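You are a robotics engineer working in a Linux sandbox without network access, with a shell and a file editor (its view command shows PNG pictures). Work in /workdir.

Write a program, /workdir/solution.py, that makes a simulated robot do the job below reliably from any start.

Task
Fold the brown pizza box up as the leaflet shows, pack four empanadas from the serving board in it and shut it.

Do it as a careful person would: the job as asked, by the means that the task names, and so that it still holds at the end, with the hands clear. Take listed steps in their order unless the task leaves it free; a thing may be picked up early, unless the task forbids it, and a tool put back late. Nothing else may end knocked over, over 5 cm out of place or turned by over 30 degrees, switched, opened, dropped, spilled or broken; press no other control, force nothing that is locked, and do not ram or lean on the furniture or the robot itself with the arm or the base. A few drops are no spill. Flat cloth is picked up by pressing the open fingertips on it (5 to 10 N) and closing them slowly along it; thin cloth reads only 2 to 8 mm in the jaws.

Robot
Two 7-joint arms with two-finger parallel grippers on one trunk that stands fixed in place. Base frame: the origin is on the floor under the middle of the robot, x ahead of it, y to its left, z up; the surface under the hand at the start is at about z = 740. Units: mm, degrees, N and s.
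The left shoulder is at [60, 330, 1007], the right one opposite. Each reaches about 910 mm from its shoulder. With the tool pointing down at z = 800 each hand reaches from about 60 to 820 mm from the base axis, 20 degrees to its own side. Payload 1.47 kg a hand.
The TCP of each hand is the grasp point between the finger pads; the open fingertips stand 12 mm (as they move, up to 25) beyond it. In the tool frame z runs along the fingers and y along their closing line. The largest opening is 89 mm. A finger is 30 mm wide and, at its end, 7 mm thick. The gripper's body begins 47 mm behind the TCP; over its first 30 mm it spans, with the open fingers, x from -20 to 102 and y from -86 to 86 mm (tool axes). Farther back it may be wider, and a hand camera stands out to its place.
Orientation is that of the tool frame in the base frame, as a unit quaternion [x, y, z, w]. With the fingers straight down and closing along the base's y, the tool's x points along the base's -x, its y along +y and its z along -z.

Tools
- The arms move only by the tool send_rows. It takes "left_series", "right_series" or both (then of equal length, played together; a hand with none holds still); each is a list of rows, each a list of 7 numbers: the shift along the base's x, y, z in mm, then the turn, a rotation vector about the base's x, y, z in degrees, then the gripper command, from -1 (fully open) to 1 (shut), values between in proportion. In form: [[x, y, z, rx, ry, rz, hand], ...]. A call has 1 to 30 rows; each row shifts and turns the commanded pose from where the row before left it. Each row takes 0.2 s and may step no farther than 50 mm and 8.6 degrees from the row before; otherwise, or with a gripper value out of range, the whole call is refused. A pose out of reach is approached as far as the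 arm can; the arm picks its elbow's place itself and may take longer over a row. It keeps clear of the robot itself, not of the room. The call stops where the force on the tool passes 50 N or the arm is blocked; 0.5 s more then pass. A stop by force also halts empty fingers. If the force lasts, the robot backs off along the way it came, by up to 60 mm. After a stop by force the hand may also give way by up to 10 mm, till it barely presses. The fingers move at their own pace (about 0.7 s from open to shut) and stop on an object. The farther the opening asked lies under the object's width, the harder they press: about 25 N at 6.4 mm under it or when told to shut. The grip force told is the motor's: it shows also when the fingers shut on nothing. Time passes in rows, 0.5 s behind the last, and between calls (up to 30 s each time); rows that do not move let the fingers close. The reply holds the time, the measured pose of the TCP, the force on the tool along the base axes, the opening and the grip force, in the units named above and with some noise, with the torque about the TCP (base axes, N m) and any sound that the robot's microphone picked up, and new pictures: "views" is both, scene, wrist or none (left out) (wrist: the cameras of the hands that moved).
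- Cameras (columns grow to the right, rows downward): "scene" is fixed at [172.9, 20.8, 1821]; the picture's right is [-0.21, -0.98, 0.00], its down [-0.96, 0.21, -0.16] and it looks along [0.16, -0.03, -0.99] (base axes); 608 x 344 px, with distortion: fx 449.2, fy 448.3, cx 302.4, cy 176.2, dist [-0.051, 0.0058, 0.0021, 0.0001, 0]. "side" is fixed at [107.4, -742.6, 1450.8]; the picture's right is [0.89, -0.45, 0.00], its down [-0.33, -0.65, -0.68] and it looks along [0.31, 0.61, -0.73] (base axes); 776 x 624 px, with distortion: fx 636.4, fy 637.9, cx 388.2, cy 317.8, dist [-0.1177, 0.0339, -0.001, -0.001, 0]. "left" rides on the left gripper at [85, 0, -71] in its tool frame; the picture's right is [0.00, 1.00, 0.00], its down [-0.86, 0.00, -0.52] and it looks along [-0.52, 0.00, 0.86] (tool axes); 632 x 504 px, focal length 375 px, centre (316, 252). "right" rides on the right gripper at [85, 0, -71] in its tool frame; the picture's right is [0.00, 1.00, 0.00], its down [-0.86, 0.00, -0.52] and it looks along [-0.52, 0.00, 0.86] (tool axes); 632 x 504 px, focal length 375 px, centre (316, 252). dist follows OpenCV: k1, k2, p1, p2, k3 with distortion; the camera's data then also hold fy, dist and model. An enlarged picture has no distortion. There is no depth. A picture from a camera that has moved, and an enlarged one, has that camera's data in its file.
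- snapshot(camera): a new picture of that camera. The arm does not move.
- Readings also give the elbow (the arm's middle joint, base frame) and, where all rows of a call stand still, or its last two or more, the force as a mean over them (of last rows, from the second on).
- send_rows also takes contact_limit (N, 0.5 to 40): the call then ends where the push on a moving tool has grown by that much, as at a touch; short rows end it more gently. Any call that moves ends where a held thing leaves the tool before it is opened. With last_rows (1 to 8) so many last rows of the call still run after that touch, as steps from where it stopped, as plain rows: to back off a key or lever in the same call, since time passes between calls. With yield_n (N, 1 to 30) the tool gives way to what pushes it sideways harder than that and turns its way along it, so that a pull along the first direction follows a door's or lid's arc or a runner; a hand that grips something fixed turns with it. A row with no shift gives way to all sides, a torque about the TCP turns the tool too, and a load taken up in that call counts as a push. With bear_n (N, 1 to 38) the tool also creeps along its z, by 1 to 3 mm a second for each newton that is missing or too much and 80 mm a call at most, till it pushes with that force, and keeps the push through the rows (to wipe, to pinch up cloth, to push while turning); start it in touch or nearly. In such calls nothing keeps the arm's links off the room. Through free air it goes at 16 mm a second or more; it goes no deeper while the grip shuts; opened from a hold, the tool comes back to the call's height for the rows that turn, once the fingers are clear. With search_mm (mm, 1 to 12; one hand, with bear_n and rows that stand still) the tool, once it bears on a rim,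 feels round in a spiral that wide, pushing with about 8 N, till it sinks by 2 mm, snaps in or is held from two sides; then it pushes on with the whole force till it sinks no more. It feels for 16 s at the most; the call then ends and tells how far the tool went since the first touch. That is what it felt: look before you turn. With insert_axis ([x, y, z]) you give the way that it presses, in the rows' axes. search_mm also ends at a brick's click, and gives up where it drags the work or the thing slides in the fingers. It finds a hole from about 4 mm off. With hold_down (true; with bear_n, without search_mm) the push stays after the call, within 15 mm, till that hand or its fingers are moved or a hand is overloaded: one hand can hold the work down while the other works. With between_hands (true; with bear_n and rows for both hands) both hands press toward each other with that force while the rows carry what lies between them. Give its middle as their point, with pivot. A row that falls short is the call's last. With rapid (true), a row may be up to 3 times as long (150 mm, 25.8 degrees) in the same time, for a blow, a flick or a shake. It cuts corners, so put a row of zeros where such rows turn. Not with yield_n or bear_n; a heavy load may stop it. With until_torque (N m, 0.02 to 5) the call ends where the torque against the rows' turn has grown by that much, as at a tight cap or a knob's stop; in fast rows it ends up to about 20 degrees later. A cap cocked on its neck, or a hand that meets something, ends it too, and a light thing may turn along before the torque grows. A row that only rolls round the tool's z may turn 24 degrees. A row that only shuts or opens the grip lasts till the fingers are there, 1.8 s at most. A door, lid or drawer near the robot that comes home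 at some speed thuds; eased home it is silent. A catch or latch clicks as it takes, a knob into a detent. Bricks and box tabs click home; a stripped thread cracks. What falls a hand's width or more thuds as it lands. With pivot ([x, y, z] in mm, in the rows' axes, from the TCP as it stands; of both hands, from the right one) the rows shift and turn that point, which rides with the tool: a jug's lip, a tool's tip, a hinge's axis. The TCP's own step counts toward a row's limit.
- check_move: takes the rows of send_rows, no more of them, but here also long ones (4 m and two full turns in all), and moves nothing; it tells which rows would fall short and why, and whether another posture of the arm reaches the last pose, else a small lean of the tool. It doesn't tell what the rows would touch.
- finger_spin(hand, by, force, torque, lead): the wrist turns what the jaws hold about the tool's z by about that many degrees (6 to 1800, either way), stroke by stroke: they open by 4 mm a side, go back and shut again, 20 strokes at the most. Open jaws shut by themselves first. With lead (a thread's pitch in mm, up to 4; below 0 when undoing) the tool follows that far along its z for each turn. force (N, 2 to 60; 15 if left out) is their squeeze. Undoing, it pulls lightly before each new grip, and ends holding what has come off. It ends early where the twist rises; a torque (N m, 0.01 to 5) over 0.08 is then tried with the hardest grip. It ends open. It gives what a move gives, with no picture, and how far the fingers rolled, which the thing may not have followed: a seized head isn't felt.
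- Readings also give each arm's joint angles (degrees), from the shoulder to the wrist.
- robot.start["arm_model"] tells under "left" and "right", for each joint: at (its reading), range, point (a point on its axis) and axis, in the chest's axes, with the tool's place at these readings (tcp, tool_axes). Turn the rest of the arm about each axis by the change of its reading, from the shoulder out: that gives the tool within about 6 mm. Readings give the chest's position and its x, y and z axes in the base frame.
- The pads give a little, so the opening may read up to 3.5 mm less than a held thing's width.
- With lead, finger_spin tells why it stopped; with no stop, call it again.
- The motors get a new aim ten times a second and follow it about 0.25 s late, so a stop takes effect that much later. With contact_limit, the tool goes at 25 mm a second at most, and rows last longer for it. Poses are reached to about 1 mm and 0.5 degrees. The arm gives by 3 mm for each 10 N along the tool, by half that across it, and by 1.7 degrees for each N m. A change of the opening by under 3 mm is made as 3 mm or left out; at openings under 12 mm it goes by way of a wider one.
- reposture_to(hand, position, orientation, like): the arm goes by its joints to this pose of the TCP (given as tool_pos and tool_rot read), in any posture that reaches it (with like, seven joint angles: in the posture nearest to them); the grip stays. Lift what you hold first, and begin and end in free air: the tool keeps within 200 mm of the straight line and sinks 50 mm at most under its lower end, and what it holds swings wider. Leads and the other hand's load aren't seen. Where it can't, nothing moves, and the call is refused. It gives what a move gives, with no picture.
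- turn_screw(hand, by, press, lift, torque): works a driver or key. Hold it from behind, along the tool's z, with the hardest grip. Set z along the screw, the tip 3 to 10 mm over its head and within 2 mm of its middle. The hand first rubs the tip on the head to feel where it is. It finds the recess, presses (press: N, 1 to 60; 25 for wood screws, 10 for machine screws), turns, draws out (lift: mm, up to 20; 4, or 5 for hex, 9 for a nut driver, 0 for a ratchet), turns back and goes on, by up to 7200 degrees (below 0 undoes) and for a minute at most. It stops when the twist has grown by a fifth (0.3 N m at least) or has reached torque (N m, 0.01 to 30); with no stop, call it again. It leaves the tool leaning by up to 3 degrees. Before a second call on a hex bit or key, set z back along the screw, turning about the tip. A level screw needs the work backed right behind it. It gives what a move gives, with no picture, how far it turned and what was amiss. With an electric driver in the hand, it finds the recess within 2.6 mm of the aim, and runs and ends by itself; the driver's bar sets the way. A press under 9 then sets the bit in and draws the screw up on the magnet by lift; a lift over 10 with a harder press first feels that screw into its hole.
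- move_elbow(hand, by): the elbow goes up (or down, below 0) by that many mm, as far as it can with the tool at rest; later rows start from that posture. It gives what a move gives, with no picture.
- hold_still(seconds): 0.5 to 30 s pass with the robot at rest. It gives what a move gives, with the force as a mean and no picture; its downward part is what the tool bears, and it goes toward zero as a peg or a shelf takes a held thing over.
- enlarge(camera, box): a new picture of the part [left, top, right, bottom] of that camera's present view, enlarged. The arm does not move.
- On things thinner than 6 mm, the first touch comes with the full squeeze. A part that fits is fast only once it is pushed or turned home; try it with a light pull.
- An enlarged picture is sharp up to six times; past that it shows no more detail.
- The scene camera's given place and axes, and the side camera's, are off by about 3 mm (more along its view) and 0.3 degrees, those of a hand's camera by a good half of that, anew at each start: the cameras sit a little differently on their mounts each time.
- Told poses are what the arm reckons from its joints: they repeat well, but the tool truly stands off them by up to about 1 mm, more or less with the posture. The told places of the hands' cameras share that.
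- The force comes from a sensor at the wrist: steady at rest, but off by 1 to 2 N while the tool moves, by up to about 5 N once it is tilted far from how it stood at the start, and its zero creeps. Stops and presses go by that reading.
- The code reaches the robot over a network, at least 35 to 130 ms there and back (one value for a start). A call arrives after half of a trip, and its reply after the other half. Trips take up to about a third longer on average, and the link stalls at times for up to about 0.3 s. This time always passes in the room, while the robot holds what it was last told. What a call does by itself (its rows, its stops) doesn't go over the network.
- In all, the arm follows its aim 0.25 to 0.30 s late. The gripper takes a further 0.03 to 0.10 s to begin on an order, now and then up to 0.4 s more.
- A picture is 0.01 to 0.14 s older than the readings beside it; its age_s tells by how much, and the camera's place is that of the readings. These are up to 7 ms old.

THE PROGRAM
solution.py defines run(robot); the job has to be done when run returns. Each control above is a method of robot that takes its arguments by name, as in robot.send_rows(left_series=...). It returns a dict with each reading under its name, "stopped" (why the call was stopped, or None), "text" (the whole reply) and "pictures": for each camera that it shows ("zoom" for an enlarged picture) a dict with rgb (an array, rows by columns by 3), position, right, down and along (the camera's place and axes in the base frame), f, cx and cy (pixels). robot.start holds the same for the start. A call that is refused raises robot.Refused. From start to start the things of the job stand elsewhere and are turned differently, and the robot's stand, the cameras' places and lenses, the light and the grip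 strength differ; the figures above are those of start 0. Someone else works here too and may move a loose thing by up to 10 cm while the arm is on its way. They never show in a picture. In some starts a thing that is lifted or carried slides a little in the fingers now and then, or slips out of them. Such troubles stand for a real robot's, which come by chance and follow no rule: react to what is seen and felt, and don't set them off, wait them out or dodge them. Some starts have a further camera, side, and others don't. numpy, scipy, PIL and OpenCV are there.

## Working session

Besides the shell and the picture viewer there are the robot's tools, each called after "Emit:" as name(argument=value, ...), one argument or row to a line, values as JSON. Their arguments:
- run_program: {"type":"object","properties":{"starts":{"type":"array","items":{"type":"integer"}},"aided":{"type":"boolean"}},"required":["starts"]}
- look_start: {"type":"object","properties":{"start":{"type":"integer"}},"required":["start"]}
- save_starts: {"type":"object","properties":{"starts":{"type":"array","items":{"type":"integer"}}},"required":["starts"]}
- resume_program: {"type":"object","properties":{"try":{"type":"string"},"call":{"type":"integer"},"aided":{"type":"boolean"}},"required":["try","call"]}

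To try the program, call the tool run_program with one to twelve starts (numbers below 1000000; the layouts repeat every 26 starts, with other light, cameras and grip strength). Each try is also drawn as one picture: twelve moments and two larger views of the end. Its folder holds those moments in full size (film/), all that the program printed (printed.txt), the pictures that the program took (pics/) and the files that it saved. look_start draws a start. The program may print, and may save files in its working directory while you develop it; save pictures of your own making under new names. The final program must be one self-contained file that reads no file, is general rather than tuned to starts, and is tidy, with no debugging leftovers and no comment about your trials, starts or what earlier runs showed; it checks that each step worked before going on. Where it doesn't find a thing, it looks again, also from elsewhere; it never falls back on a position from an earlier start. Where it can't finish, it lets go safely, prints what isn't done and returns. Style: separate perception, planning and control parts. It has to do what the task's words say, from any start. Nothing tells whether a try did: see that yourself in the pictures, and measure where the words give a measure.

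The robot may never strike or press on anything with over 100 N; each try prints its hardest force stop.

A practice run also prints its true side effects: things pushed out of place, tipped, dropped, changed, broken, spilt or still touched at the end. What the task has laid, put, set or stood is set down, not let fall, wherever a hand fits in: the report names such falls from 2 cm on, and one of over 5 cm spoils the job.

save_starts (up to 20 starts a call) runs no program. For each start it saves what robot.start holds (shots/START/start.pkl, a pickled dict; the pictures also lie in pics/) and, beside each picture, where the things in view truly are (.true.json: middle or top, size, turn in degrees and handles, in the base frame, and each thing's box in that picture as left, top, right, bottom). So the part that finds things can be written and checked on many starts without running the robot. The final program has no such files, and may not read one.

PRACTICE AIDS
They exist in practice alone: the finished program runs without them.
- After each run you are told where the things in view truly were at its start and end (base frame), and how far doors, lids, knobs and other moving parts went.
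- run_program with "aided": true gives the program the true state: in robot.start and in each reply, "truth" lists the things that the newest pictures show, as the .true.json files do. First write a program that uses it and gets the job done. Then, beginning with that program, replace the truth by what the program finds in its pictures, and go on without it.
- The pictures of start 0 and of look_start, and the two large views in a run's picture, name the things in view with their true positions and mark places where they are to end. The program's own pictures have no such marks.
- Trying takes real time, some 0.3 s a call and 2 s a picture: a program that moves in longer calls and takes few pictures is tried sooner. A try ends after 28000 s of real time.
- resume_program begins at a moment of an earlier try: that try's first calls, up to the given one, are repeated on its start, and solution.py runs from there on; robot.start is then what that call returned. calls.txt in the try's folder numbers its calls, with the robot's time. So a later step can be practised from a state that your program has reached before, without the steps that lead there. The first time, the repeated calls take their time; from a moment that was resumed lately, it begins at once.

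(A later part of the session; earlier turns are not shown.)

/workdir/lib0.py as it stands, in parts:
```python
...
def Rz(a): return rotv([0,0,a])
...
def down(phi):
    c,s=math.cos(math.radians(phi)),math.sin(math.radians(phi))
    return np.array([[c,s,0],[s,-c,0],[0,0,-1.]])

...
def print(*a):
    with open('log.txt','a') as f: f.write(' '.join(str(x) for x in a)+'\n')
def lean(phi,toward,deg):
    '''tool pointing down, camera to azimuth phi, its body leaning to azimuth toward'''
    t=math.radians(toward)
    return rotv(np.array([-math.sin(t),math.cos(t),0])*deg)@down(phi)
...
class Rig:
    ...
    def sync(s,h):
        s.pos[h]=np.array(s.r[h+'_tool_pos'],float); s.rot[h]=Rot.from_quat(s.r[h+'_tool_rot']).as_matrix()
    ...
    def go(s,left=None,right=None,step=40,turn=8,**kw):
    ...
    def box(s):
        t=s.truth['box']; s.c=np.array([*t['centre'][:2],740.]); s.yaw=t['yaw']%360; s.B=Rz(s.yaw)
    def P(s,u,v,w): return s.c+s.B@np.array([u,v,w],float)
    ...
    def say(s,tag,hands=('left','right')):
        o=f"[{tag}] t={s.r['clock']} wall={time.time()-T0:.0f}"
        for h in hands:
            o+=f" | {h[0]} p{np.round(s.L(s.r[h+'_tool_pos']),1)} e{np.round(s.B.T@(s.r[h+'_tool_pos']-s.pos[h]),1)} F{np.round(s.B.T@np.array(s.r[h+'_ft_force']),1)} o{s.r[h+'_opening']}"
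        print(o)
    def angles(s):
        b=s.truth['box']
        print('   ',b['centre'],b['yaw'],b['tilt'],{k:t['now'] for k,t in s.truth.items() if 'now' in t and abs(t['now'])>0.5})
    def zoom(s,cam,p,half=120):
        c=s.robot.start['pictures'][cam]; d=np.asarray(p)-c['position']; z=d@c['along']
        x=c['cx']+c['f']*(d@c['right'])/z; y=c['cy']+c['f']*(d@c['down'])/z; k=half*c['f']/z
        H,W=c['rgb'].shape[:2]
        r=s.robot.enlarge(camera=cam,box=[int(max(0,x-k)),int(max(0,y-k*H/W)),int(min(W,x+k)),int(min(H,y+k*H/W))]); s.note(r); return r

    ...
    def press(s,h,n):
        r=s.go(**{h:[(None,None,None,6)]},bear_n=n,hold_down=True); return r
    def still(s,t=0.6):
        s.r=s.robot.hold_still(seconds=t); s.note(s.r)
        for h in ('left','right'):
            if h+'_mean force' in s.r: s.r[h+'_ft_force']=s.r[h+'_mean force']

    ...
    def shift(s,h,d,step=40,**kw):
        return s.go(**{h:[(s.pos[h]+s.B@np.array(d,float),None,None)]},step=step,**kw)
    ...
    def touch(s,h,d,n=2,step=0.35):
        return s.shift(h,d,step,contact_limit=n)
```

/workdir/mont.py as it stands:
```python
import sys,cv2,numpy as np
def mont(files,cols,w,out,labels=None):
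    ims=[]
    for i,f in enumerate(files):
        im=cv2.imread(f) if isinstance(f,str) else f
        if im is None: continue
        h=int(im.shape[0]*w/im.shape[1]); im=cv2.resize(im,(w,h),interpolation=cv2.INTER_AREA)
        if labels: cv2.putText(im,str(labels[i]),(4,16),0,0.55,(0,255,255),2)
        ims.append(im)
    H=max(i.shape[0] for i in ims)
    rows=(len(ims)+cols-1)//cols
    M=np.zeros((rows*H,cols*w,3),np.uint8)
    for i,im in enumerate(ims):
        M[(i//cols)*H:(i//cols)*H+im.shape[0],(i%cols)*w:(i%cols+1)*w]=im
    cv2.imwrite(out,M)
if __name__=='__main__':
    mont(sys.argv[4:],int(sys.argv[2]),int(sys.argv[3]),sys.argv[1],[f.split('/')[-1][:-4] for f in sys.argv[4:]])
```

Emit:
run_program(
  starts=[15,21,22],
  aided=true,
)

```text
start 15: the program ran to its end; ended at 40 s after 21 calls; force stops 0; side effects: emp box is still touched; picture: runs/006_start15/film.png
truly, at the start (base frame, mm): brown pizza box middle [424.0, -174.0, 741.0], turned -175.0 degrees; empanada middle [411.0, 253.0, 766.0], turned -144.0 degrees; brown pizza box inside top [424.0, -176.0, 743.0], turned -175.0 degrees; empanada middle [355.0, 305.0, 766.0], turned -135.0 degrees; empanada middle [455.0, 190.0, 766.0], turned -137.0 degrees; empanada middle [508.0, 136.0, 766.0], turned -142.0 degrees; brown pizza box left side middle [569.0, -161.0, 741.0], turned to 0.0 degrees (shut 90.0, open 0.0); brown pizza box back wall middle [434.0, -279.0, 741.0], turned to -0.0 degrees (shut 90.0, open 0.0); brown pizza box left back ear middle [578.0, -266.0, 741.0], turned to 0.0 degrees (shut 90.0, open 0.0); brown pizza box front wall middle [415.0, -68.0, 741.0], turned to -0.0 degrees (shut 90.0, open 0.0); brown pizza box left front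 ear middle [560.0, -54.0, 741.0], turned to -0.0 degrees (shut 90.0, open 0.0); brown pizza box wall top middle [412.0, -41.0, 741.0], turned to -0.0 degrees (shut 90.0, open 0.0); serving board middle [431.0, 223.0, 746.0], turned -139.0 degrees; brown pizza box inner wall middle [410.0, -15.0, 741.0], turned to -0.0 degrees (shut 90.0, open 0.0); brown pizza box lid middle [442.0, -379.0, 741.0], turned to 0.0 degrees (shut 90.0, open 0.0); brown pizza box right side middle [279.0, -187.0, 741.0], turned to 0.0 degrees (shut 90.0, open 0.0)
truly, at the end (base frame, mm): brown pizza box middle [426.0, -176.0, 741.0], turned -175.0 degrees; empanada middle [411.0, 253.0, 766.0], turned -144.0 degrees; brown pizza box inside top [426.0, -178.0, 743.0], turned -175.0 degrees; empanada middle [355.0, 305.0, 766.0], turned -135.0 degrees; empanada middle [455.0, 190.0, 766.0], turned -137.0 degrees; empanada middle [508.0, 136.0, 766.0], turned -142.0 degrees; brown pizza box right side middle [281.0, -189.0, 741.0], turned to 0.0 degrees (shut 90.0, open 0.0); brown pizza box front wall middle [417.0, -71.0, 742.0], turned to 0.0 degrees (shut 90.0, open 0.0); brown pizza box wall top middle [414.0, -44.0, 742.0], turned to -0.0 degrees (shut 90.0, open 0.0); brown pizza box right back ear middle [290.0, -294.0, 742.0], turned to 0.0 degrees (shut 90.0, open 0.0); brown pizza box inner wall middle [412.0, -17.0, 742.0], turned to -0.0 degrees (shut 90.0, open 0.0); brown pizza box left front ear middle [562.0, -57.0, 742.0], turned to 0.0 degrees (shut 90.0, open 0.0); brown pizza box left side middle [571.0, -164.0, 742.0], turned to 0.0 degrees (shut 90.0, open 0.0); brown pizza box right front ear middle [272.0, -82.0, 742.0], turned to 0.0 degrees (shut 90.0, open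 0.0); brown pizza box back wall middle [435.0, -282.0, 741.0], turned to 0.0 degrees (shut 90.0, open 0.0); brown pizza box left back ear middle [580.0, -269.0, 742.0], turned to 0.0 degrees (shut 90.0, open 0.0)
truly, parts that move: brown pizza box left side turns from 90 (shut) to 0 (open) degrees: 0 at the start, 0 to 0 on the way, 0 at the end; brown pizza box back wall turns from 90 (shut) to 0 (open) degrees: -0 at the start, -0 to -0 on the way, 0 at the end; brown pizza box left back ear turns from 90 (shut) to 0 (open) degrees: 0 at the start, 0 to 0 on the way, 0 at the end; brown pizza box front wall turns from 90 (shut) to 0 (open) degrees: -0 at the start, -0 to -0 on the way, 0 at the end; brown pizza box left front ear turns from 90 (shut) to 0 (open) degrees: -0 at the start, -0 to -0 on the way, 0 at the end; brown pizza box wall top turns from 90 (shut) to 0 (open) degrees: -0 at the start, -0 to -0 on the way, -0 at the end; brown pizza box inner wall turns from 90 (shut) to 0 (open) degrees: -0 at the start, -0 to -0 on the way, -0 at the end; brown pizza box lid turns from 90 (shut) to 0 (open) degrees: 0 at the start, 0 to 0 on the way, 0 at the end

start 21: the program ran to its end; ended at 29 s after 13 calls; force stops 0; side effects: emp box is still touched; picture: runs/006_start21/film.png
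truly, at the start (base frame, mm): brown pizza box middle [416.0, -139.0, 741.0], turned 173.0 degrees; empanada middle [589.0, 206.0, 766.0], turned -93.0 degrees; brown pizza box inside top [416.0, -141.0, 743.0], turned 173.0 degrees; empanada middle [437.0, 209.0, 766.0], turned -95.0 degrees; empanada middle [361.0, 200.0, 766.0], turned -86.0 degrees; empanada middle [513.0, 201.0, 766.0], turned -88.0 degrees; brown pizza box back wall middle [404.0, -244.0, 741.0], turned to -0.0 degrees (shut 90.0, open 0.0); serving board middle [473.0, 204.0, 746.0], turned -90.0 degrees; brown pizza box left side middle [561.0, -156.0, 741.0], turned to 0.0 degrees (shut 90.0, open 0.0); brown pizza box front wall middle [428.0, -34.0, 741.0], turned to -0.0 degrees (shut 90.0, open 0.0); brown pizza box left back ear middle [548.0, -261.0, 741.0], turned to 0.0 degrees (shut 90.0, open 0.0); brown pizza box wall top middle [431.0, -7.0, 741.0], turned to -0.0 degrees (shut 90.0, open 0.0); brown pizza box right side middle [271.0, -123.0, 741.0], turned to 0.0 degrees (shut 90.0, open 0.0); brown pizza box lid middle [392.0, -344.0, 741.0], turned to 0.0 degrees (shut 90.0, open 0.0); brown pizza box right back ear middle [259.0, -227.0, 741.0], turned to 0.0 degrees (shut 90.0, open 0.0); brown pizza box left front ear middle [573.0, -50.0, 741.0], turned to -0.0 degrees (shut 90.0, open 0.0)
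truly, at the end (base frame, mm): brown pizza box middle [418.0, -142.0, 741.0], turned 173.0 degrees; empanada middle [589.0, 206.0, 766.0], turned -93.0 degrees; brown pizza box inside top [417.0, -144.0, 743.0], turned 173.0 degrees; empanada middle [437.0, 209.0, 766.0], turned -95.0 degrees; empanada middle [361.0, 200.0, 766.0], turned -86.0 degrees; empanada middle [513.0, 201.0, 766.0], turned -88.0 degrees; brown pizza box right side middle [273.0, -125.0, 741.0], turned to -0.0 degrees (shut 90.0, open 0.0); brown pizza box front wall middle [430.0, -37.0, 742.0], turned to 0.0 degrees (shut 90.0, open 0.0); brown pizza box wall top middle [433.0, -10.0, 742.0], turned to -0.0 degrees (shut 90.0, open 0.0); brown pizza box right back ear middle [261.0, -229.0, 742.0], turned to 0.0 degrees (shut 90.0, open 0.0); brown pizza box inner wall middle [437.0, 17.0, 742.0], turned to -0.0 degrees (shut 90.0, open 0.0); brown pizza box left front ear middle [575.0, -52.0, 742.0], turned to 0.0 degrees (shut 90.0, open 0.0); brown pizza box left side middle [562.0, -159.0, 742.0], turned to 0.0 degrees (shut 90.0, open 0.0); brown pizza box right front ear middle [286.0, -18.0, 742.0], turned to 0.0 degrees (shut 90.0, open 0.0); brown pizza box back wall middle [405.0, -247.0, 741.0], turned to 0.0 degrees (shut 90.0, open 0.0); brown pizza box left back ear middle [550.0, -264.0, 742.0], turned to 0.0 degrees (shut 90.0, open 0.0)
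truly, parts that move: brown pizza box back wall turns from 90 (shut) to 0 (open) degrees: -0 at the start, -0 to -0 on the way, 0 at the end; brown pizza box left side turns from 90 (shut) to 0 (open) degrees: 0 at the start, 0 to 0 on the way, 0 at the end; brown pizza box front wall turns from 90 (shut) to 0 (open) degrees: -0 at the start, -0 to -0 on the way, 0 at the end; brown pizza box left back ear turns from 90 (shut) to 0 (open) degrees: 0 at the start, 0 to 0 on the way, 0 at the end; brown pizza box wall top turns from 90 (shut) to 0 (open) degrees: -0 at the start, -0 to -0 on the way, -0 at the end; brown pizza box right side turns from 90 (shut) to 0 (open) degrees: 0 at the start, 0 to 0 on the way, -0 at the end; brown pizza box lid turns from 90 (shut) to 0 (open) degrees: 0 at the start, 0 to 0 on the way, 0 at the end; brown pizza box right back ear turns from 90 (shut) to 0 (open) degrees: 0 at the start, 0 to 0 on the way, 0 at the end

start 22: the program ran to its end; ended at 40 s after 21 calls; force stops 0; side effects: emp box is still touched; picture: runs/006_start22/film.png
truly, at the start (base frame, mm): brown pizza box middle [414.0, -167.0, 741.0], turned 178.0 degrees; empanada middle [571.0, 107.0, 766.0], turned 96.0 degrees; brown pizza box inside top [414.0, -169.0, 743.0], turned 178.0 degrees; empanada middle [344.0, 94.0, 766.0], turned 89.0 degrees; empanada middle [420.0, 101.0, 766.0], turned 94.0 degrees; empanada middle [496.0, 96.0, 766.0], turned 87.0 degrees; brown pizza box back wall middle [410.0, -273.0, 741.0], turned to -0.0 degrees (shut 90.0, open 0.0); serving board middle [460.0, 100.0, 746.0], turned 92.0 degrees; brown pizza box right back ear middle [265.0, -267.0, 741.0], turned to 0.0 degrees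 (shut 90.0, open 0.0); brown pizza box lid middle [407.0, -373.0, 741.0], turned to 0.0 degrees (shut 90.0, open 0.0); brown pizza box right side middle [268.0, -162.0, 741.0], turned to 0.0 degrees (shut 90.0, open 0.0); brown pizza box left back ear middle [556.0, -277.0, 741.0], turned to 0.0 degrees (shut 90.0, open 0.0); brown pizza box left side middle [559.0, -172.0, 741.0], turned to 0.0 degrees (shut 90.0, open 0.0); brown pizza box front wall middle [417.0, -61.0, 741.0], turned to -0.0 degrees (shut 90.0, open 0.0); brown pizza box right lid wing middle [271.0, -372.0, 741.0], turned to 0.0 degrees (shut 90.0, open 0.0); brown pizza box wall top middle [418.0, -34.0, 741.0], turned to -0.0 degrees (shut 90.0, open 0.0)
truly, at the end (base frame, mm): brown pizza box middle [415.0, -170.0, 741.0], turned 178.0 degrees; empanada middle [571.0, 107.0, 766.0], turned 96.0 degrees; brown pizza box inside top [415.0, -171.0, 743.0], turned 178.0 degrees; empanada middle [344.0, 94.0, 766.0], turned 89.0 degrees; empanada middle [420.0, 101.0, 766.0], turned 94.0 degrees; empanada middle [496.0, 96.0, 766.0], turned 87.0 degrees; brown pizza box front wall middle [419.0, -64.0, 742.0], turned to 0.0 degrees (shut 90.0, open 0.0); brown pizza box wall top middle [420.0, -37.0, 742.0], turned to -0.0 degrees (shut 90.0, open 0.0); brown pizza box right side middle [270.0, -164.0, 742.0], turned to 0.0 degrees (shut 90.0, open 0.0); brown pizza box inner wall middle [421.0, -10.0, 742.0], turned to -0.0 degrees (shut 90.0, open 0.0); brown pizza box right back ear middle [266.0, -270.0, 742.0], turned to 0.0 degrees (shut 90.0, open 0.0); brown pizza box left front ear middle [565.0, -68.0, 742.0], turned to 0.0 degrees (shut 90.0, open 0.0); brown pizza box left side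 middle [561.0, -175.0, 742.0], turned to 0.0 degrees (shut 90.0, open 0.0); brown pizza box right front ear middle [274.0, -57.0, 742.0], turned to 0.0 degrees (shut 90.0, open 0.0); brown pizza box back wall middle [412.0, -275.0, 741.0], turned to 0.0 degrees (shut 90.0, open 0.0); brown pizza box left back ear middle [557.0, -280.0, 742.0], turned to 0.0 degrees (shut 90.0, open 0.0)
truly, parts that move: brown pizza box back wall turns from 90 (shut) to 0 (open) degrees: -0 at the start, -0 to -0 on the way, 0 at the end; brown pizza box right back ear turns from 90 (shut) to 0 (open) degrees: 0 at the start, 0 to 0 on the way, 0 at the end; brown pizza box lid turns from 90 (shut) to 0 (open) degrees: 0 at the start, 0 to 0 on the way, 0 at the end; brown pizza box right side turns from 90 (shut) to 0 (open) degrees: 0 at the start, 0 to 0 on the way, 0 at the end; brown pizza box left back ear turns from 90 (shut) to 0 (open) degrees: 0 at the start, 0 to 0 on the way, 0 at the end; brown pizza box left side turns from 90 (shut) to 0 (open) degrees: 0 at the start, 0 to 0 on the way, 0 at the end; brown pizza box front wall turns from 90 (shut) to 0 (open) degrees: -0 at the start, -0 to -0 on the way, 0 at the end; brown pizza box right lid wing turns from 90 (shut) to 0 (open) degrees: 0 at the start, 0 to 0 on the way, 0 at the end
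```

```bash
cd /workdir; for d in $(ls -d runs/* | tail -3); do cat $d/log.txt; done; python3 mont.py my/m.png 4 480 $(for d in $(ls -d runs/* | tail -3); do ls $d/pics/*zoom.png; done)
```

```text
A
[held] t=9.9 wall=22 | l p[-31.4 -53.4  27. ] e[0. 0. 0.] F[ 2.8 -5.6 13.4] o0.0 | r p[182.8  20.8  28.9] e[0.8 0.8 0.5] F[-0.4  0.2  0. ] o0.0
[table] t=13.8 wall=29 | r p[183.   20.5  24.6] e[0. 0. 0.] F[-0.4  0.2  0.8] o0.0
[up] t=14.7 wall=32 | r p[183.1  20.6  25.5] e[0.1 0.1 0.1] F[-0.3  0.3 -0.2] o0.0
[edge] t=20.6 wall=47 | l p[-31.4 -53.1  27. ] e[-0.1  0.3  0. ] F[ 2.3 -5.  13.1] o0.0 | r p[175.2  21.8  25.6] e[1.2 1.3 0.2] F[-0.  -0.3 -0.4] o0.0
[edge] t=22.6 wall=54 | l p[-31.4 -53.1  27. ] e[-0.1  0.3  0. ] F[ 2.4 -5.  13.1] o0.0 | r p[174.2  21.3  25.7] e[0.9 0.8 0.3] F[ 0.1 -0.  -0. ] o0.0
[th4] t=23.9 wall=58 | r p[173.6  21.5  28.5] e[ 1.   1.  -0.2] F[-0.  -0.2  0. ] o0.0
    [426.0, -176.0, 741.0] -175.0 0 {}
[th10] t=25.3 wall=61 | r p[173.4  21.9  33.6] e[ 1.3  1.3 -0.1] F[-0.6 -0.1 -0.1] o0.0
    [426.0, -176.0, 741.0] -175.0 0 {}
[th20] t=27.2 wall=66 | r p[170.6  22.5  41.2] e[ 0.7  2.  -0.6] F[ 0.1 -0.  -0.2] o0.0
    [426.0, -176.0, 741.0] -175.0 0 {}
[th30] t=29.0 wall=72 | r p[166.7  21.9  48.9] e[ 0.4  1.3 -0.5] F[-0.3 -0.1 -0.4] o0.0
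    [426.0, -176.0, 741.0] -175.0 0 {}
    [426.0, -176.0, 741.0] -175.0 0 {}
[u150] t=30.2 wall=78 | r p[156.9  21.1  47.9] e[-0.1  1.1 -0.5] F[-0.1  0.4  0.1] o0.0
    [426.0, -176.0, 741.0] -175.0 0 {}
[u135] t=31.5 wall=81 | r p[142.3  21.2  48.1] e[ 0.3  1.2 -0.3] F[-0.1  0.3  0. ] o0.0
    [426.0, -176.0, 741.0] -175.0 0 {}
[u123] t=32.7 wall=84 | r p[130.3  21.1  48.3] e[ 0.3  1.1 -0.1] F[ 0.   0.1 -0.3] o0.0
    [426.0, -176.0, 741.0] -175.0 0 {}
[u165] t=34.8 wall=90 | r p[172.9  21.   47.7] e[ 0.9  1.  -0.7] F[-0.2 -0.1 -0.2] o0.0
    [426.0, -176.0, 741.0] -175.0 0 {}
    [426.0, -176.0, 741.0] -175.0 0 {}
[u112] t=37.4 wall=98 | r p[119.5  21.6  48.1] e[ 0.5  1.6 -0.3] F[-0.  -0.1 -0.1] o0.0
    [426.0, -176.0, 741.0] -175.0 0 {}
[u165] t=39.9 wall=105 | r p[172.2  21.4  47.6] e[ 0.2  1.4 -0.8] F[ 0.   0.4 -0.1] o0.0
    [426.0, -176.0, 741.0] -175.0 0 {}
    [426.0, -176.0, 741.0] -175.0 0 {}
B
[held] t=9.2 wall=16 | l p[-32.  -53.2  26.9] e[0. 0. 0.] F[ 3.4 -4.5 15.1] o0.0 | r p[152.9  20.6  29.4] e[0.4 0.6 0.2] F[-0.1 -0.1  0.3] o49.5
[table] t=13.1 wall=26 | r p[152.6  20.9  25.9] e[0. 0. 0.] F[-0.   0.2  0.2] o49.5
[up] t=13.9 wall=28 | r p[152.6  20.9  27. ] e[0.  0.  0.3] F[0.  0.  0.2] o49.5
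[edge] t=19.8 wall=42 | l p[-32.2 -53.1  26.9] e[-0.2  0.1  0. ] F[ 3.2 -4.2 14.9] o0.0 | r p[145.2  19.4  26.6] e[ 1.6 -1.4 -0.1] F[-0.3  0.3  0. ] o49.5
[edge] t=21.9 wall=48 | l p[-32.2 -53.   26.9] e[-0.2  0.2  0. ] F[ 3.1 -4.1 14.8] o0.0 | r p[144.3  19.8  27.6] e[ 1.4 -1.   0.9] F[0.8 1.1 2.4] o49.5
[th4] t=23.4 wall=52 | r p[143.3  19.6  29.8] e[ 1.  -1.2 -0.2] F[ 0.1 -0.1  0.3] o49.5
    [418.0, -142.0, 741.0] 173.0 0 {}
[th10] t=24.8 wall=56 | r p[143.   19.1  34.8] e[ 1.4 -1.8 -0.2] F[-0.   0.1  0.1] o49.5
    [418.0, -142.0, 741.0] 173.0 0 {}
[th20] t=26.7 wall=62 | r p[140.4  18.7  42.1] e[ 0.9 -2.1 -1. ] F[-0.2 -0.1  0. ] o49.5
    [418.0, -142.0, 741.0] 173.0 0 {}
[th30] t=28.7 wall=66 | r p[136.5  18.9  50.7] e[ 0.6 -2.   0. ] F[-0.1  0.1  0. ] o49.5
    [418.0, -142.0, 741.0] 173.0 0 {}
    [418.0, -142.0, 741.0] 173.0 0 {}
C
[held] t=10.0 wall=22 | l p[-32.4 -53.8  26.6] e[0. 0. 0.] F[ 3.7 -4.8 14.9] o0.0 | r p[190.1  18.5  61.4] e[ 0.2 -1.5 36.9] F[ 0.  -0.1  0.2] o0.0
[table] t=14.2 wall=35 | r p[190.2  18.6  55.7] e[ 0.3 -1.4 37.2] F[ 0.1 -0.1  0.1] o0.0
[up] t=15.1 wall=37 | r p[190.1  18.3  56.7] e[ 0.2 -1.7 37.4] F[-0.2  0.1  0.1] o0.0
[edge] t=20.9 wall=55 | l p[-32.5 -53.5  26.7] e[-0.   0.3  0.1] F[ 3.3 -4.8 14.7] o0.0 | r p[182.2  18.3  56.4] e[ 1.3 -1.7 37.1] F[-0.1 -0.1  0. ] o0.0
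[edge] t=22.9 wall=60 | l p[-32.5 -53.5  26.7] e[-0.   0.3  0.1] F[ 3.3 -4.8 14.8] o0.0 | r p[181.7  18.8  56.8] e[ 1.4 -1.2 37.5] F[-0.1 -0.2 -0. ] o0.0
[th4] t=24.1 wall=63 | r p[180.6  18.6  59.9] e[ 1.  -1.4 37.3] F[-0.1 -0.1  0. ] o0.0
    [415.0, -170.0, 741.0] 178.0 0 {}
[th10] t=25.5 wall=68 | r p[180.   18.1  64.8] e[ 1.  -1.9 37.2] F[-0.2 -0.1  0.1] o0.0
    [415.0, -170.0, 741.0] 178.0 0 {}
[th20] t=27.3 wall=73 | r p[177.4  18.7  72.2] e[ 0.5 -1.3 36.5] F[-0.2 -0.1  0. ] o0.0
    [415.0, -170.0, 741.0] 178.0 0 {}
[th30] t=29.1 wall=78 | r p[174.4  18.5  80.4] e[ 1.1 -1.5 37.1] F[-0.   0.2 -0.1] o0.0
    [415.0, -170.0, 741.0] 178.0 0 {}
    [415.0, -170.0, 741.0] 178.0 0 {}
[u150] t=30.2 wall=83 | r p[165.7  18.2  81.9] e[ 0.8 -1.8 37.4] F[-0.2 -0.1  0. ] o0.0
    [415.0, -170.0, 741.0] 178.0 0 {}
[u135] t=31.5 wall=87 | r p[150.3  18.4  82. ] e[ 0.3 -1.6 37.5] F[-0.2 -0.1  0.1] o0.0
    [415.0, -170.0, 741.0] 178.0 0 {}
[u123] t=32.5 wall=90 | r p[139.   17.9  81.7] e[ 1.1 -2.1 37.2] F[-0.1 -0.1  0. ] o0.0
    [415.0, -170.0, 741.0] 178.0 0 {}
[u165] t=34.5 wall=95 | r p[181.2  18.3  81.5] e[ 1.3 -1.7 37. ] F[-0.3  0.1 -0.2] o0.0
    [415.0, -170.0, 741.0] 178.0 0 {}
    [415.0, -170.0, 741.0] 178.0 0 {}
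[u112] t=37.0 wall=103 | r p[127.8  18.5  81.7] e[ 0.9 -1.5 37.2] F[-0.2  0.1  0.1] o0.0
    [415.0, -170.0, 741.0] 178.0 0 {}
[u165] t=39.5 wall=109 | r p[180.4  18.5  81.6] e[ 0.5 -1.5 37.1] F[-0.2 -0.  -0.1] o0.0
    [415.0, -170.0, 741.0] 178.0 0 {}
    [415.0, -170.0, 741.0] 178.0 0 {}
```

```bash
cd /workdir
cat > e4.py <<'E'
def run(robot):
    g=Rig(robot); g.box(); g.yaw=185.2; g.B=Rz(g.yaw)
    robot.enlarge(camera='right',box=[90,290,200,400])
    RL=lean(-10,-90,8)
    g.go(right=[g.T(-100,60,200,down(-90))],left=[g.T(60,-50,150,RL),g.T(60,-50,6,RL)])
    g.touch('left',[0,0,-5]); g.say('L0',['left'])
    for i in range(3):
        g.shift('left',[0,0,-1.5],0.5); g.say('L',['left'])
    g.angles()
    for name,RR,wd,off in [('outer',down(-90),0,(0,-7)),('pad',lean(-90,180,3.5),80,(0,40)),('xside',down(-180),0,(-15,0))]:
        def T(u,w): return g.T(u,40,w,RR,wd,off)
        g.go(right=[T(-175,30)]);g.go(right=[T(-175,3)])
        g.touch('right',[0,0,-5],1.5); g.say(name+' table',['right'])
        g.touch('right',[9,0,0],3,0.5); g.say('edge',['right'])
        for i in range(3):
            g.shift('right',[0.7,0,0]); g.say('push',['right'])
        g.zoom('side',g.P(-170,40,5),50)
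        g.shift('right',[0.5,0,6],1); g.say('lift'); g.angles()
        g.zoom('side',g.P(-170,40,5),50); g.angles()
        g.shift('right',[-5,0,20]); g.angles(); g.sync('right')
E
cat lib0.py e4.py > solution.py
```

```text
(no output)
```

Emit:
run_program(
  starts=[15],
  aided=true,
)

```text
start 15: the program ran to its end; ended at 63 s after 39 calls; force stops 0; side effects: emp box is still touched; picture: runs/007_start15/film.png
truly, at the start (base frame, mm): brown pizza box middle [424.0, -174.0, 741.0], turned -175.0 degrees; empanada middle [411.0, 253.0, 766.0], turned -144.0 degrees; brown pizza box inside top [424.0, -176.0, 743.0], turned -175.0 degrees; empanada middle [355.0, 305.0, 766.0], turned -135.0 degrees; empanada middle [455.0, 190.0, 766.0], turned -137.0 degrees; empanada middle [508.0, 136.0, 766.0], turned -142.0 degrees; brown pizza box left side middle [569.0, -161.0, 741.0], turned to 0.0 degrees (shut 90.0, open 0.0); brown pizza box back wall middle [434.0, -279.0, 741.0], turned to -0.0 degrees (shut 90.0, open 0.0); brown pizza box left back ear middle [578.0, -266.0, 741.0], turned to 0.0 degrees (shut 90.0, open 0.0); brown pizza box front wall middle [415.0, -68.0, 741.0], turned to -0.0 degrees (shut 90.0, open 0.0); brown pizza box left front ear middle [560.0, -54.0, 741.0], turned to -0.0 degrees (shut 90.0, open 0.0); brown pizza box wall top middle [412.0, -41.0, 741.0], turned to -0.0 degrees (shut 90.0, open 0.0); serving board middle [431.0, 223.0, 746.0], turned -139.0 degrees; brown pizza box inner wall middle [410.0, -15.0, 741.0], turned to -0.0 degrees (shut 90.0, open 0.0); brown pizza box lid middle [442.0, -379.0, 741.0], turned to 0.0 degrees (shut 90.0, open 0.0); brown pizza box right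 side middle [279.0, -187.0, 741.0], turned to 0.0 degrees (shut 90.0, open 0.0)
truly, at the end (base frame, mm): brown pizza box middle [418.0, -175.0, 742.0], turned -175.0 degrees; empanada middle [411.0, 253.0, 766.0], turned -144.0 degrees; brown pizza box inside top [418.0, -177.0, 743.0], turned -175.0 degrees; empanada middle [355.0, 305.0, 766.0], turned -135.0 degrees; empanada middle [455.0, 190.0, 766.0], turned -137.0 degrees; empanada middle [508.0, 136.0, 766.0], turned -142.0 degrees; brown pizza box left side middle [563.0, -161.0, 742.0], turned to 0.1 degrees (shut 90.0, open 0.0); brown pizza box front wall middle [408.0, -70.0, 742.0], turned to 0.0 degrees (shut 90.0, open 0.0); brown pizza box left back ear middle [572.0, -266.0, 742.0], turned to 0.0 degrees (shut 90.0, open 0.0); brown pizza box wall top middle [406.0, -42.0, 742.0], turned to -0.0 degrees (shut 90.0, open 0.0); brown pizza box right side middle [273.0, -188.0, 742.0], turned to 0.0 degrees (shut 90.0, open 0.0); brown pizza box right front ear middle [263.0, -81.0, 742.0], turned to 0.0 degrees (shut 90.0, open 0.0); brown pizza box inner wall middle [403.0, -16.0, 742.0], turned to -0.0 degrees (shut 90.0, open 0.0); brown pizza box left front ear middle [553.0, -55.0, 742.0], turned to 0.0 degrees (shut 90.0, open 0.0); leaflet middle [773.0, -250.0, 873.0], turned -90.0 degrees; brown pizza box back wall middle [428.0, -280.0, 742.0], turned to -0.0 degrees (shut 90.0, open 0.0)
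truly, parts that move: brown pizza box left side turns from 90 (shut) to 0 (open) degrees: 0 at the start, 0 to 0.1 on the way, 0.1 at the end; brown pizza box back wall turns from 90 (shut) to 0 (open) degrees: -0 at the start, -0 to -0 on the way, -0 at the end; brown pizza box left back ear turns from 90 (shut) to 0 (open) degrees: 0 at the start, 0 to 0 on the way, 0 at the end; brown pizza box front wall turns from 90 (shut) to 0 (open) degrees: -0 at the start, -0 to -0 on the way, 0 at the end; brown pizza box left front ear turns from 90 (shut) to 0 (open) degrees: -0 at the start, -0 to -0 on the way, 0 at the end; brown pizza box wall top turns from 90 (shut) to 0 (open) degrees: -0 at the start, -0 to -0 on the way, -0 at the end; brown pizza box inner wall turns from 90 (shut) to 0 (open) degrees: -0 at the start, -0 to -0 on the way, -0 at the end; brown pizza box lid turns from 90 (shut) to 0 (open) degrees: 0 at the start, 0 to 0 on the way, 0 at the end
```

```bash
cd /workdir; d=$(ls -d runs/* | tail -1); cat $d/log.txt; python3 mont.py my/m.png 4 480 $d/pics/*zoom.png
```

```text
[L0] t=6.8 wall=15 | l p[ 58.9 -53.3  27.8] e[0. 0. 0.] F[0.  0.  0.7] o0.0
[L] t=8.1 wall=20 | l p[ 58.9 -53.3  27.5] e[0.  0.  1.2] F[ 0.3 -0.8  2.4] o0.0
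[L] t=9.3 wall=23 | l p[ 59.2 -53.4  27.2] e[ 0.3 -0.1  2.4] F[ 1.2 -2.3  6.1] o0.0
[L] t=10.5 wall=28 | l p[ 59.1 -53.3  27.1] e[ 0.2 -0.   3.8] F[ 1.5 -3.1  8.2] o0.0
    [424.0, -174.0, 741.0] -175.0 0 {}
[outer table] t=17.7 wall=49 | r p[-182.4   39.9   24.6] e[0. 0. 0.] F[-0.1 -0.1  0. ] o0.0
[edge] t=22.7 wall=64 | r p[-174.    38.7   26.6] e[0. 0. 0.] F[-0.5  0.4  2.3] o0.0
[push] t=23.6 wall=67 | r p[-174.    38.7   26.5] e[-0.7 -0.  -0.1] F[-0.3 -0.4  3.5] o0.0
[push] t=24.4 wall=69 | r p[-173.9   38.7   26.5] e[-1.3 -0.  -0.1] F[-1.6  0.   3. ] o0.0
[push] t=25.3 wall=72 | r p[-173.9   38.7   26.6] e[-2. -0.  0.] F[-1.8  0.3  3.1] o0.0
[lift] t=28.3 wall=81 | l p[ 59.3 -52.9  27.9] e[0.3 0.4 4.6] F[ 0.6 -0.1  0.7] o0.0 | r p[-170.7   39.6   29.6] e[ 0.7  0.9 -3. ] F[-0.1  0.2 -0.2] o0.0
    [423.0, -174.0, 742.0] -175.0 0 {}
    [423.0, -174.0, 742.0] -175.0 0 {}
    [423.0, -174.0, 742.0] -175.0 0 {}
[pad table] t=34.3 wall=96 | r p[-136.9   40.2   18.4] e[0. 0. 0.] F[0.2 0.1 0.4] o80.4
[edge] t=39.5 wall=111 | r p[-127.1   38.8   18.7] e[ 0.8 -1.4  0.3] F[-0.2  0.1  0.1] o80.4
[push] t=40.3 wall=114 | r p[-126.7   38.5   18.3] e[ 0.5 -1.6 -0.1] F[-0.8  0.4  1.2] o80.4
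[push] t=41.2 wall=117 | r p[-125.1   38.6   18.3] e[ 1.4 -1.6 -0.1] F[-0.5 -0.1  0.4] o80.4
[push] t=42.0 wall=119 | r p[-125.3   38.7   18.4] e[ 0.5 -1.5  0. ] F[-0.  -0.4  0.6] o80.4
[lift] t=44.2 wall=125 | l p[ 59.4 -52.9  28. ] e[0.4 0.4 4.7] F[-0.1 -0.2  0.3] o0.0 | r p[-123.8   38.6   24.5] e[ 1.5 -1.6  0.1] F[-0.1  0.1 -0.1] o80.4
    [418.0, -175.0, 742.0] -175.0 0 {}
    [418.0, -175.0, 742.0] -175.0 0 {}
    [418.0, -175.0, 742.0] -175.0 0 {}
[xside table] t=52.9 wall=147 | r p[-190.5   39.3   24.6] e[0. 0. 0.] F[0.1 0.3 0.2] o0.0
[edge] t=57.4 wall=160 | r p[-180.8   38.2   24.4] e[ 0.7 -1.1 -0.2] F[-0.2  0.2 -0.1] o0.0
[push] t=58.2 wall=162 | r p[-181.    38.3   24.4] e[-0.2 -1.1 -0.2] F[-0.4  0.  -0.3] o0.0
[push] t=59.0 wall=165 | r p[-179.7   38.7   24.6] e[ 0.4 -0.6  0. ] F[-0.4  0.1 -0.2] o0.0
[push] t=59.9 wall=167 | r p[-178.6   38.2   24.5] e[ 0.9 -1.1 -0.1] F[-0.5  0.  -0.3] o0.0
[lift] t=62.1 wall=174 | l p[ 59.4 -52.9  28. ] e[0.4 0.4 4.7] F[ 0.1 -0.1  0.3] o0.0 | r p[-178.3   38.4   30.6] e[ 0.7 -0.9  0. ] F[ 0.1  0.1 -0.5] o0.0
    [418.0, -175.0, 742.0] -175.0 0 {}
    [418.0, -175.0, 742.0] -175.0 0 {}
    [418.0, -175.0, 742.0] -175.0 0 {}
```

View /workdir/my/m.png

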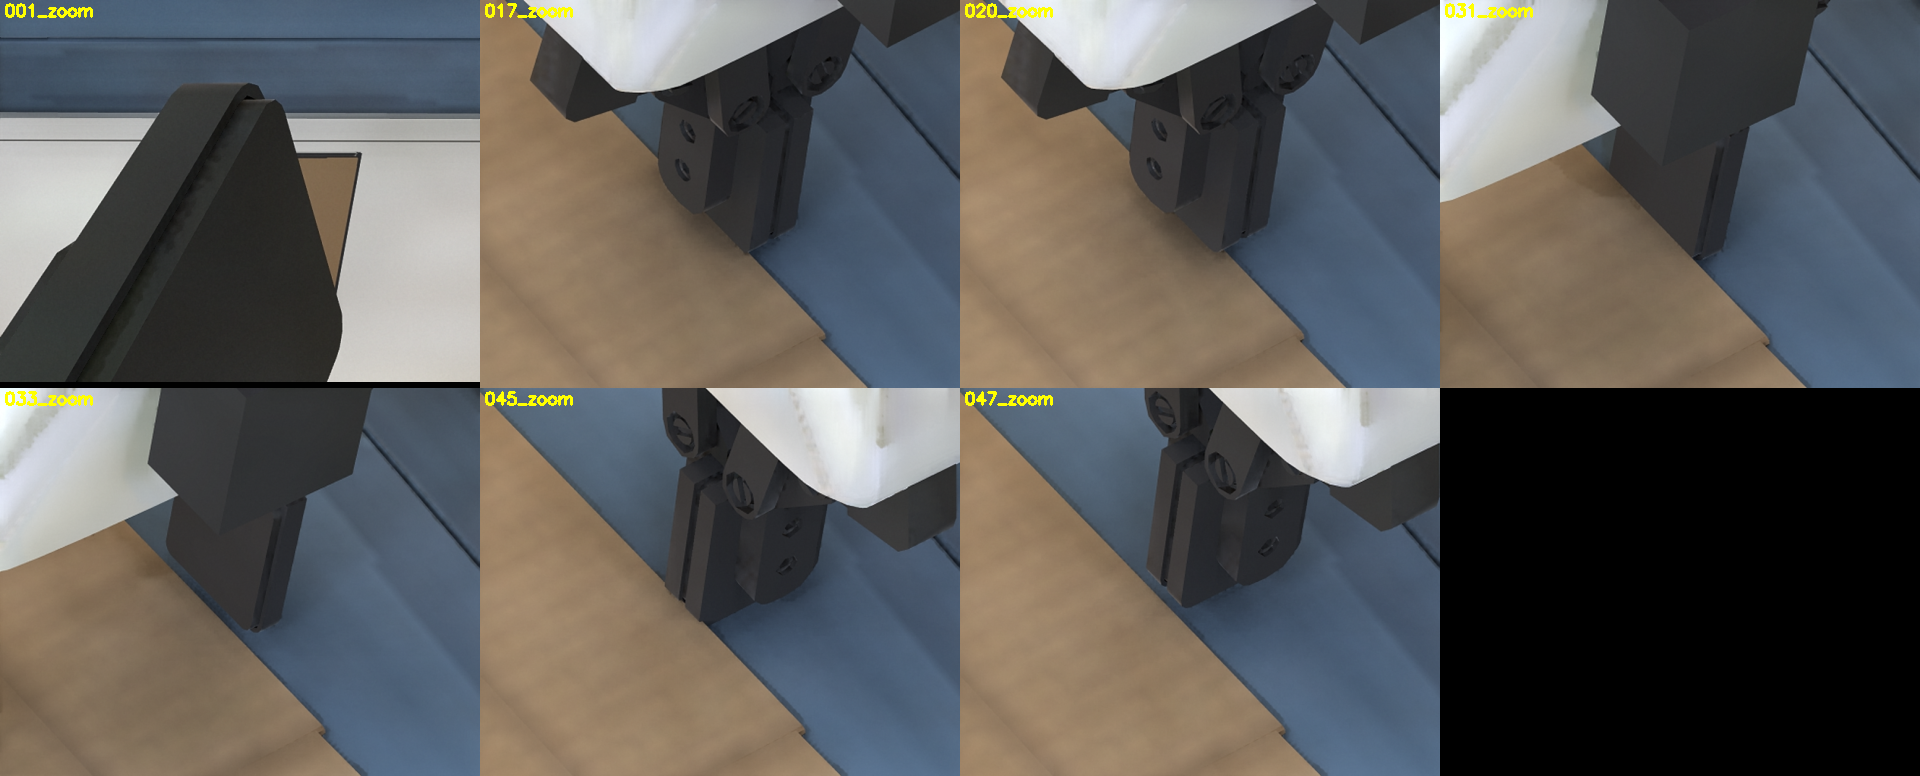

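```bash
cd /workdir
cat > e5.py <<'E'
def run(robot):
    g=Rig(robot); g.box(); g.yaw=185.2; g.B=Rz(g.yaw)
    RL=down(-10)
    g.go(right=[g.T(-100,60,200,down(-90))],left=[g.T(60,-50,150,RL),g.T(60,-50,6,RL)])
    g.touch('left',[0,0,-5]); g.press('left',20); g.say('L0',['left'])
    g.angles()
    for name,RR,wd,off in [('xside',down(-180),0,(-15,0)),('pad',lean(-90,180,3.5),80,(0,40))]:
        def T(u,w): return g.T(u,40,w,RR,wd,off)
        g.go(right=[T(-174,30)]);g.go(right=[T(-174,3)])
        g.touch('right',[0,0,-5],1.5); g.say(name+' table',['right'])
        g.touch('right',[12,0,0],3,0.5); g.say('edge',['right'])
        for i in range(3):
            g.shift('right',[0.8,0,0]); g.say('push',['right'])
        g.shift('right',[0.5,0,3],0.5); g.say('lift'); g.angles()
        g.shift('right',[1.5,0,6],1); g.say('lift'); g.angles()
        g.zoom('side',g.P(-170,40,5),50); g.angles()
        if g.truth['left side']['now']>3: break
        g.shift('right',[-5,0,20]); g.angles(); g.sync('right')
    def sweep(us):
        for u in us:
            g.go(right=[T(-u,20)],step=5); g.say('u%d'%u,['right']); print(g.truth['left side']['now'])
    sweep([160,150,135,123,130,140,165])
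    g.zoom('side',g.P(-120,0,20),200); g.angles()
    sweep([112,165])
    g.still(10)
    g.zoom('side',g.P(-120,0,20),200); g.angles()
E
cat lib0.py e5.py > solution.py
```

```text
(no output)
```

Emit:
run_program(
  starts=[15],
  aided=true,
)

```text
start 15: the program ran to its end; ended at 52 s after 25 calls; force stops 0; side effects: emp box is still touched; picture: runs/008_start15/film.png
truly, at the start (base frame, mm): brown pizza box middle [424.0, -174.0, 741.0], turned -175.0 degrees; empanada middle [411.0, 253.0, 766.0], turned -144.0 degrees; brown pizza box inside top [424.0, -176.0, 743.0], turned -175.0 degrees; empanada middle [355.0, 305.0, 766.0], turned -135.0 degrees; empanada middle [455.0, 190.0, 766.0], turned -137.0 degrees; empanada middle [508.0, 136.0, 766.0], turned -142.0 degrees; brown pizza box left side middle [569.0, -161.0, 741.0], turned to 0.0 degrees (shut 90.0, open 0.0); brown pizza box back wall middle [434.0, -279.0, 741.0], turned to -0.0 degrees (shut 90.0, open 0.0); brown pizza box left back ear middle [578.0, -266.0, 741.0], turned to 0.0 degrees (shut 90.0, open 0.0); brown pizza box front wall middle [415.0, -68.0, 741.0], turned to -0.0 degrees (shut 90.0, open 0.0); brown pizza box left front ear middle [560.0, -54.0, 741.0], turned to -0.0 degrees (shut 90.0, open 0.0); brown pizza box wall top middle [412.0, -41.0, 741.0], turned to -0.0 degrees (shut 90.0, open 0.0); serving board middle [431.0, 223.0, 746.0], turned -139.0 degrees; brown pizza box inner wall middle [410.0, -15.0, 741.0], turned to -0.0 degrees (shut 90.0, open 0.0); brown pizza box lid middle [442.0, -379.0, 741.0], turned to 0.0 degrees (shut 90.0, open 0.0); brown pizza box right side middle [279.0, -187.0, 741.0], turned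 to 0.0 degrees (shut 90.0, open 0.0)
truly, at the end (base frame, mm): brown pizza box middle [424.0, -177.0, 741.0], turned -176.0 degrees; empanada middle [411.0, 253.0, 766.0], turned -144.0 degrees; brown pizza box inside top [424.0, -179.0, 743.0], turned -176.0 degrees; empanada middle [355.0, 305.0, 766.0], turned -135.0 degrees; empanada middle [455.0, 190.0, 766.0], turned -137.0 degrees; empanada middle [508.0, 136.0, 766.0], turned -142.0 degrees; brown pizza box left side middle [570.0, -166.0, 741.0], turned to -0.0 degrees (shut 90.0, open 0.0); brown pizza box front wall middle [416.0, -71.0, 742.0], turned to 0.0 degrees (shut 90.0, open 0.0); brown pizza box left back ear middle [577.0, -270.0, 742.0], turned to 0.0 degrees (shut 90.0, open 0.0); brown pizza box right side middle [279.0, -188.0, 742.0], turned to 0.0 degrees (shut 90.0, open 0.0); brown pizza box wall top middle [414.0, -44.0, 742.0], turned to -0.0 degrees (shut 90.0, open 0.0); brown pizza box right front ear middle [271.0, -81.0, 742.0], turned to 0.0 degrees (shut 90.0, open 0.0); brown pizza box inner wall middle [412.0, -17.0, 742.0], turned to -0.0 degrees (shut 90.0, open 0.0); brown pizza box left front ear middle [561.0, -58.0, 742.0], turned to 0.0 degrees (shut 90.0, open 0.0); brown pizza box back wall middle [433.0, -282.0, 741.0], turned to 0.0 degrees (shut 90.0, open 0.0); leaflet middle [773.0, -250.0, 873.0], turned -90.0 degrees
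truly, parts that move: brown pizza box left side turns from 90 (shut) to 0 (open) degrees: 0 at the start, 0 to 9.2 on the way, -0 at the end; brown pizza box back wall turns from 90 (shut) to 0 (open) degrees: -0 at the start, -0 to -0 on the way, 0 at the end; brown pizza box left back ear turns from 90 (shut) to 0 (open) degrees: 0 at the start, 0 to 0 on the way, 0 at the end; brown pizza box front wall turns from 90 (shut) to 0 (open) degrees: -0 at the start, -0 to -0 on the way, 0 at the end; brown pizza box left front ear turns from 90 (shut) to 0 (open) degrees: -0 at the start, -0 to -0 on the way, 0 at the end; brown pizza box wall top turns from 90 (shut) to 0 (open) degrees: -0 at the start, -0 to -0 on the way, -0 at the end; brown pizza box inner wall turns from 90 (shut) to 0 (open) degrees: -0 at the start, -0 to -0 on the way, -0 at the end; brown pizza box lid turns from 90 (shut) to 0 (open) degrees: 0 at the start, 0 to 0 on the way, 0 at the end
```

```bash
cd /workdir; d=$(ls -d runs/* | tail -1); cat $d/log.txt; python3 mont.py my/m.png 4 480 $d/pics/*zoom.png
```

```text
[L0] t=9.7 wall=22 | l p[ 58.4 -48.2  26.9] e[0. 0. 0.] F[ 3.1 -6.5 19.1] o0.0
    [425.0, -175.0, 741.0] -175.0 0 {}
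[xside table] t=16.4 wall=42 | r p[-187.7   40.2   24.3] e[0. 0. 0.] F[-0.3 -0.3  0.3] o0.0
[edge] t=19.4 wall=48 | r p[-185.1   39.4   25.2] e[0. 0. 0.] F[-0.8  0.4  0.1] o0.0
[push] t=20.3 wall=52 | r p[-185.1   39.6   24.8] e[-0.8  0.2 -0.4] F[-1.9 -0.7  0.4] o0.0
[push] t=21.1 wall=56 | r p[-184.8   40.2   24.8] e[-1.3  0.8 -0.4] F[-3.9 -0.5  0.4] o0.0
[push] t=22.0 wall=60 | r p[-184.3   41.7   24.9] e[-1.6  2.2 -0.3] F[-5.2  0.3 -0.2] o0.0
[lift] t=24.0 wall=68 | l p[ 58.4 -47.3  26.7] e[-0.   0.9 -0.2] F[ 3.6 -5.9 20.5] o0.0 | r p[-184.1   42.    27.4] e[-1.9  2.5 -0.8] F[-6.5  1.5 -1.2] o0.0
    [424.0, -176.0, 741.0] -175.0 0 {'left side': 3.1}
[lift] t=26.1 wall=76 | l p[ 58.5 -47.1  26.7] e[ 0.1  1.1 -0.2] F[ 3.7 -5.6 20.4] o0.0 | r p[-183.    42.3   33. ] e[-2.3  2.8 -1.2] F[-6.6  1.6 -1.8] o0.0
    [424.0, -176.0, 741.0] -175.0 0 {'left side': 9.2}
    [424.0, -176.0, 741.0] -175.0 0 {'left side': 9.2}
[u160] t=27.5 wall=82 | r p[-174.    40.7   43.7] e[ 1.   0.7 -0.7] F[-0.1  0.2 -0.3] o0.0
-0.0
[u150] t=28.7 wall=86 | r p[-164.4   40.2   43.9] e[ 0.6  0.2 -0.5] F[-0.2  0.2 -0.2] o0.0
-0.0
[u135] t=29.9 wall=89 | r p[-149.4   40.6   44.2] e[ 0.6  0.6 -0.2] F[-0.3  0.1 -0.1] o0.0
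-0.0
[u123] t=31.3 wall=93 | r p[-138.3   40.6   43.3] e[-0.3  0.6 -1.1] F[-0.  -0.2 -0.2] o0.0
-0.0
[u130] t=32.4 wall=97 | r p[-144.6   40.8   43.9] e[ 0.4  0.8 -0.5] F[ 0.1 -0.  -0.3] o0.0
-0.0
[u140] t=33.4 wall=100 | r p[-154.6   40.8   43.1] e[ 0.4  0.8 -1.3] F[-0.1  0.  -0.3] o0.0
-0.0
[u165] t=35.3 wall=106 | r p[-179.5   41.1   43.5] e[ 0.5  1.1 -0.9] F[-0.1  0.2  0.1] o0.0
-0.0
    [424.0, -177.0, 741.0] -176.0 0 {}
[u112] t=38.3 wall=115 | r p[-126.3   40.5   43.5] e[ 0.7  0.5 -0.9] F[-0.1  0.1 -0.3] o0.0
-0.0
[u165] t=41.1 wall=123 | r p[-179.4   40.6   43.7] e[ 0.6  0.6 -0.7] F[0. 0. 0.] o0.0
-0.0
    [424.0, -177.0, 741.0] -176.0 0 {}
```

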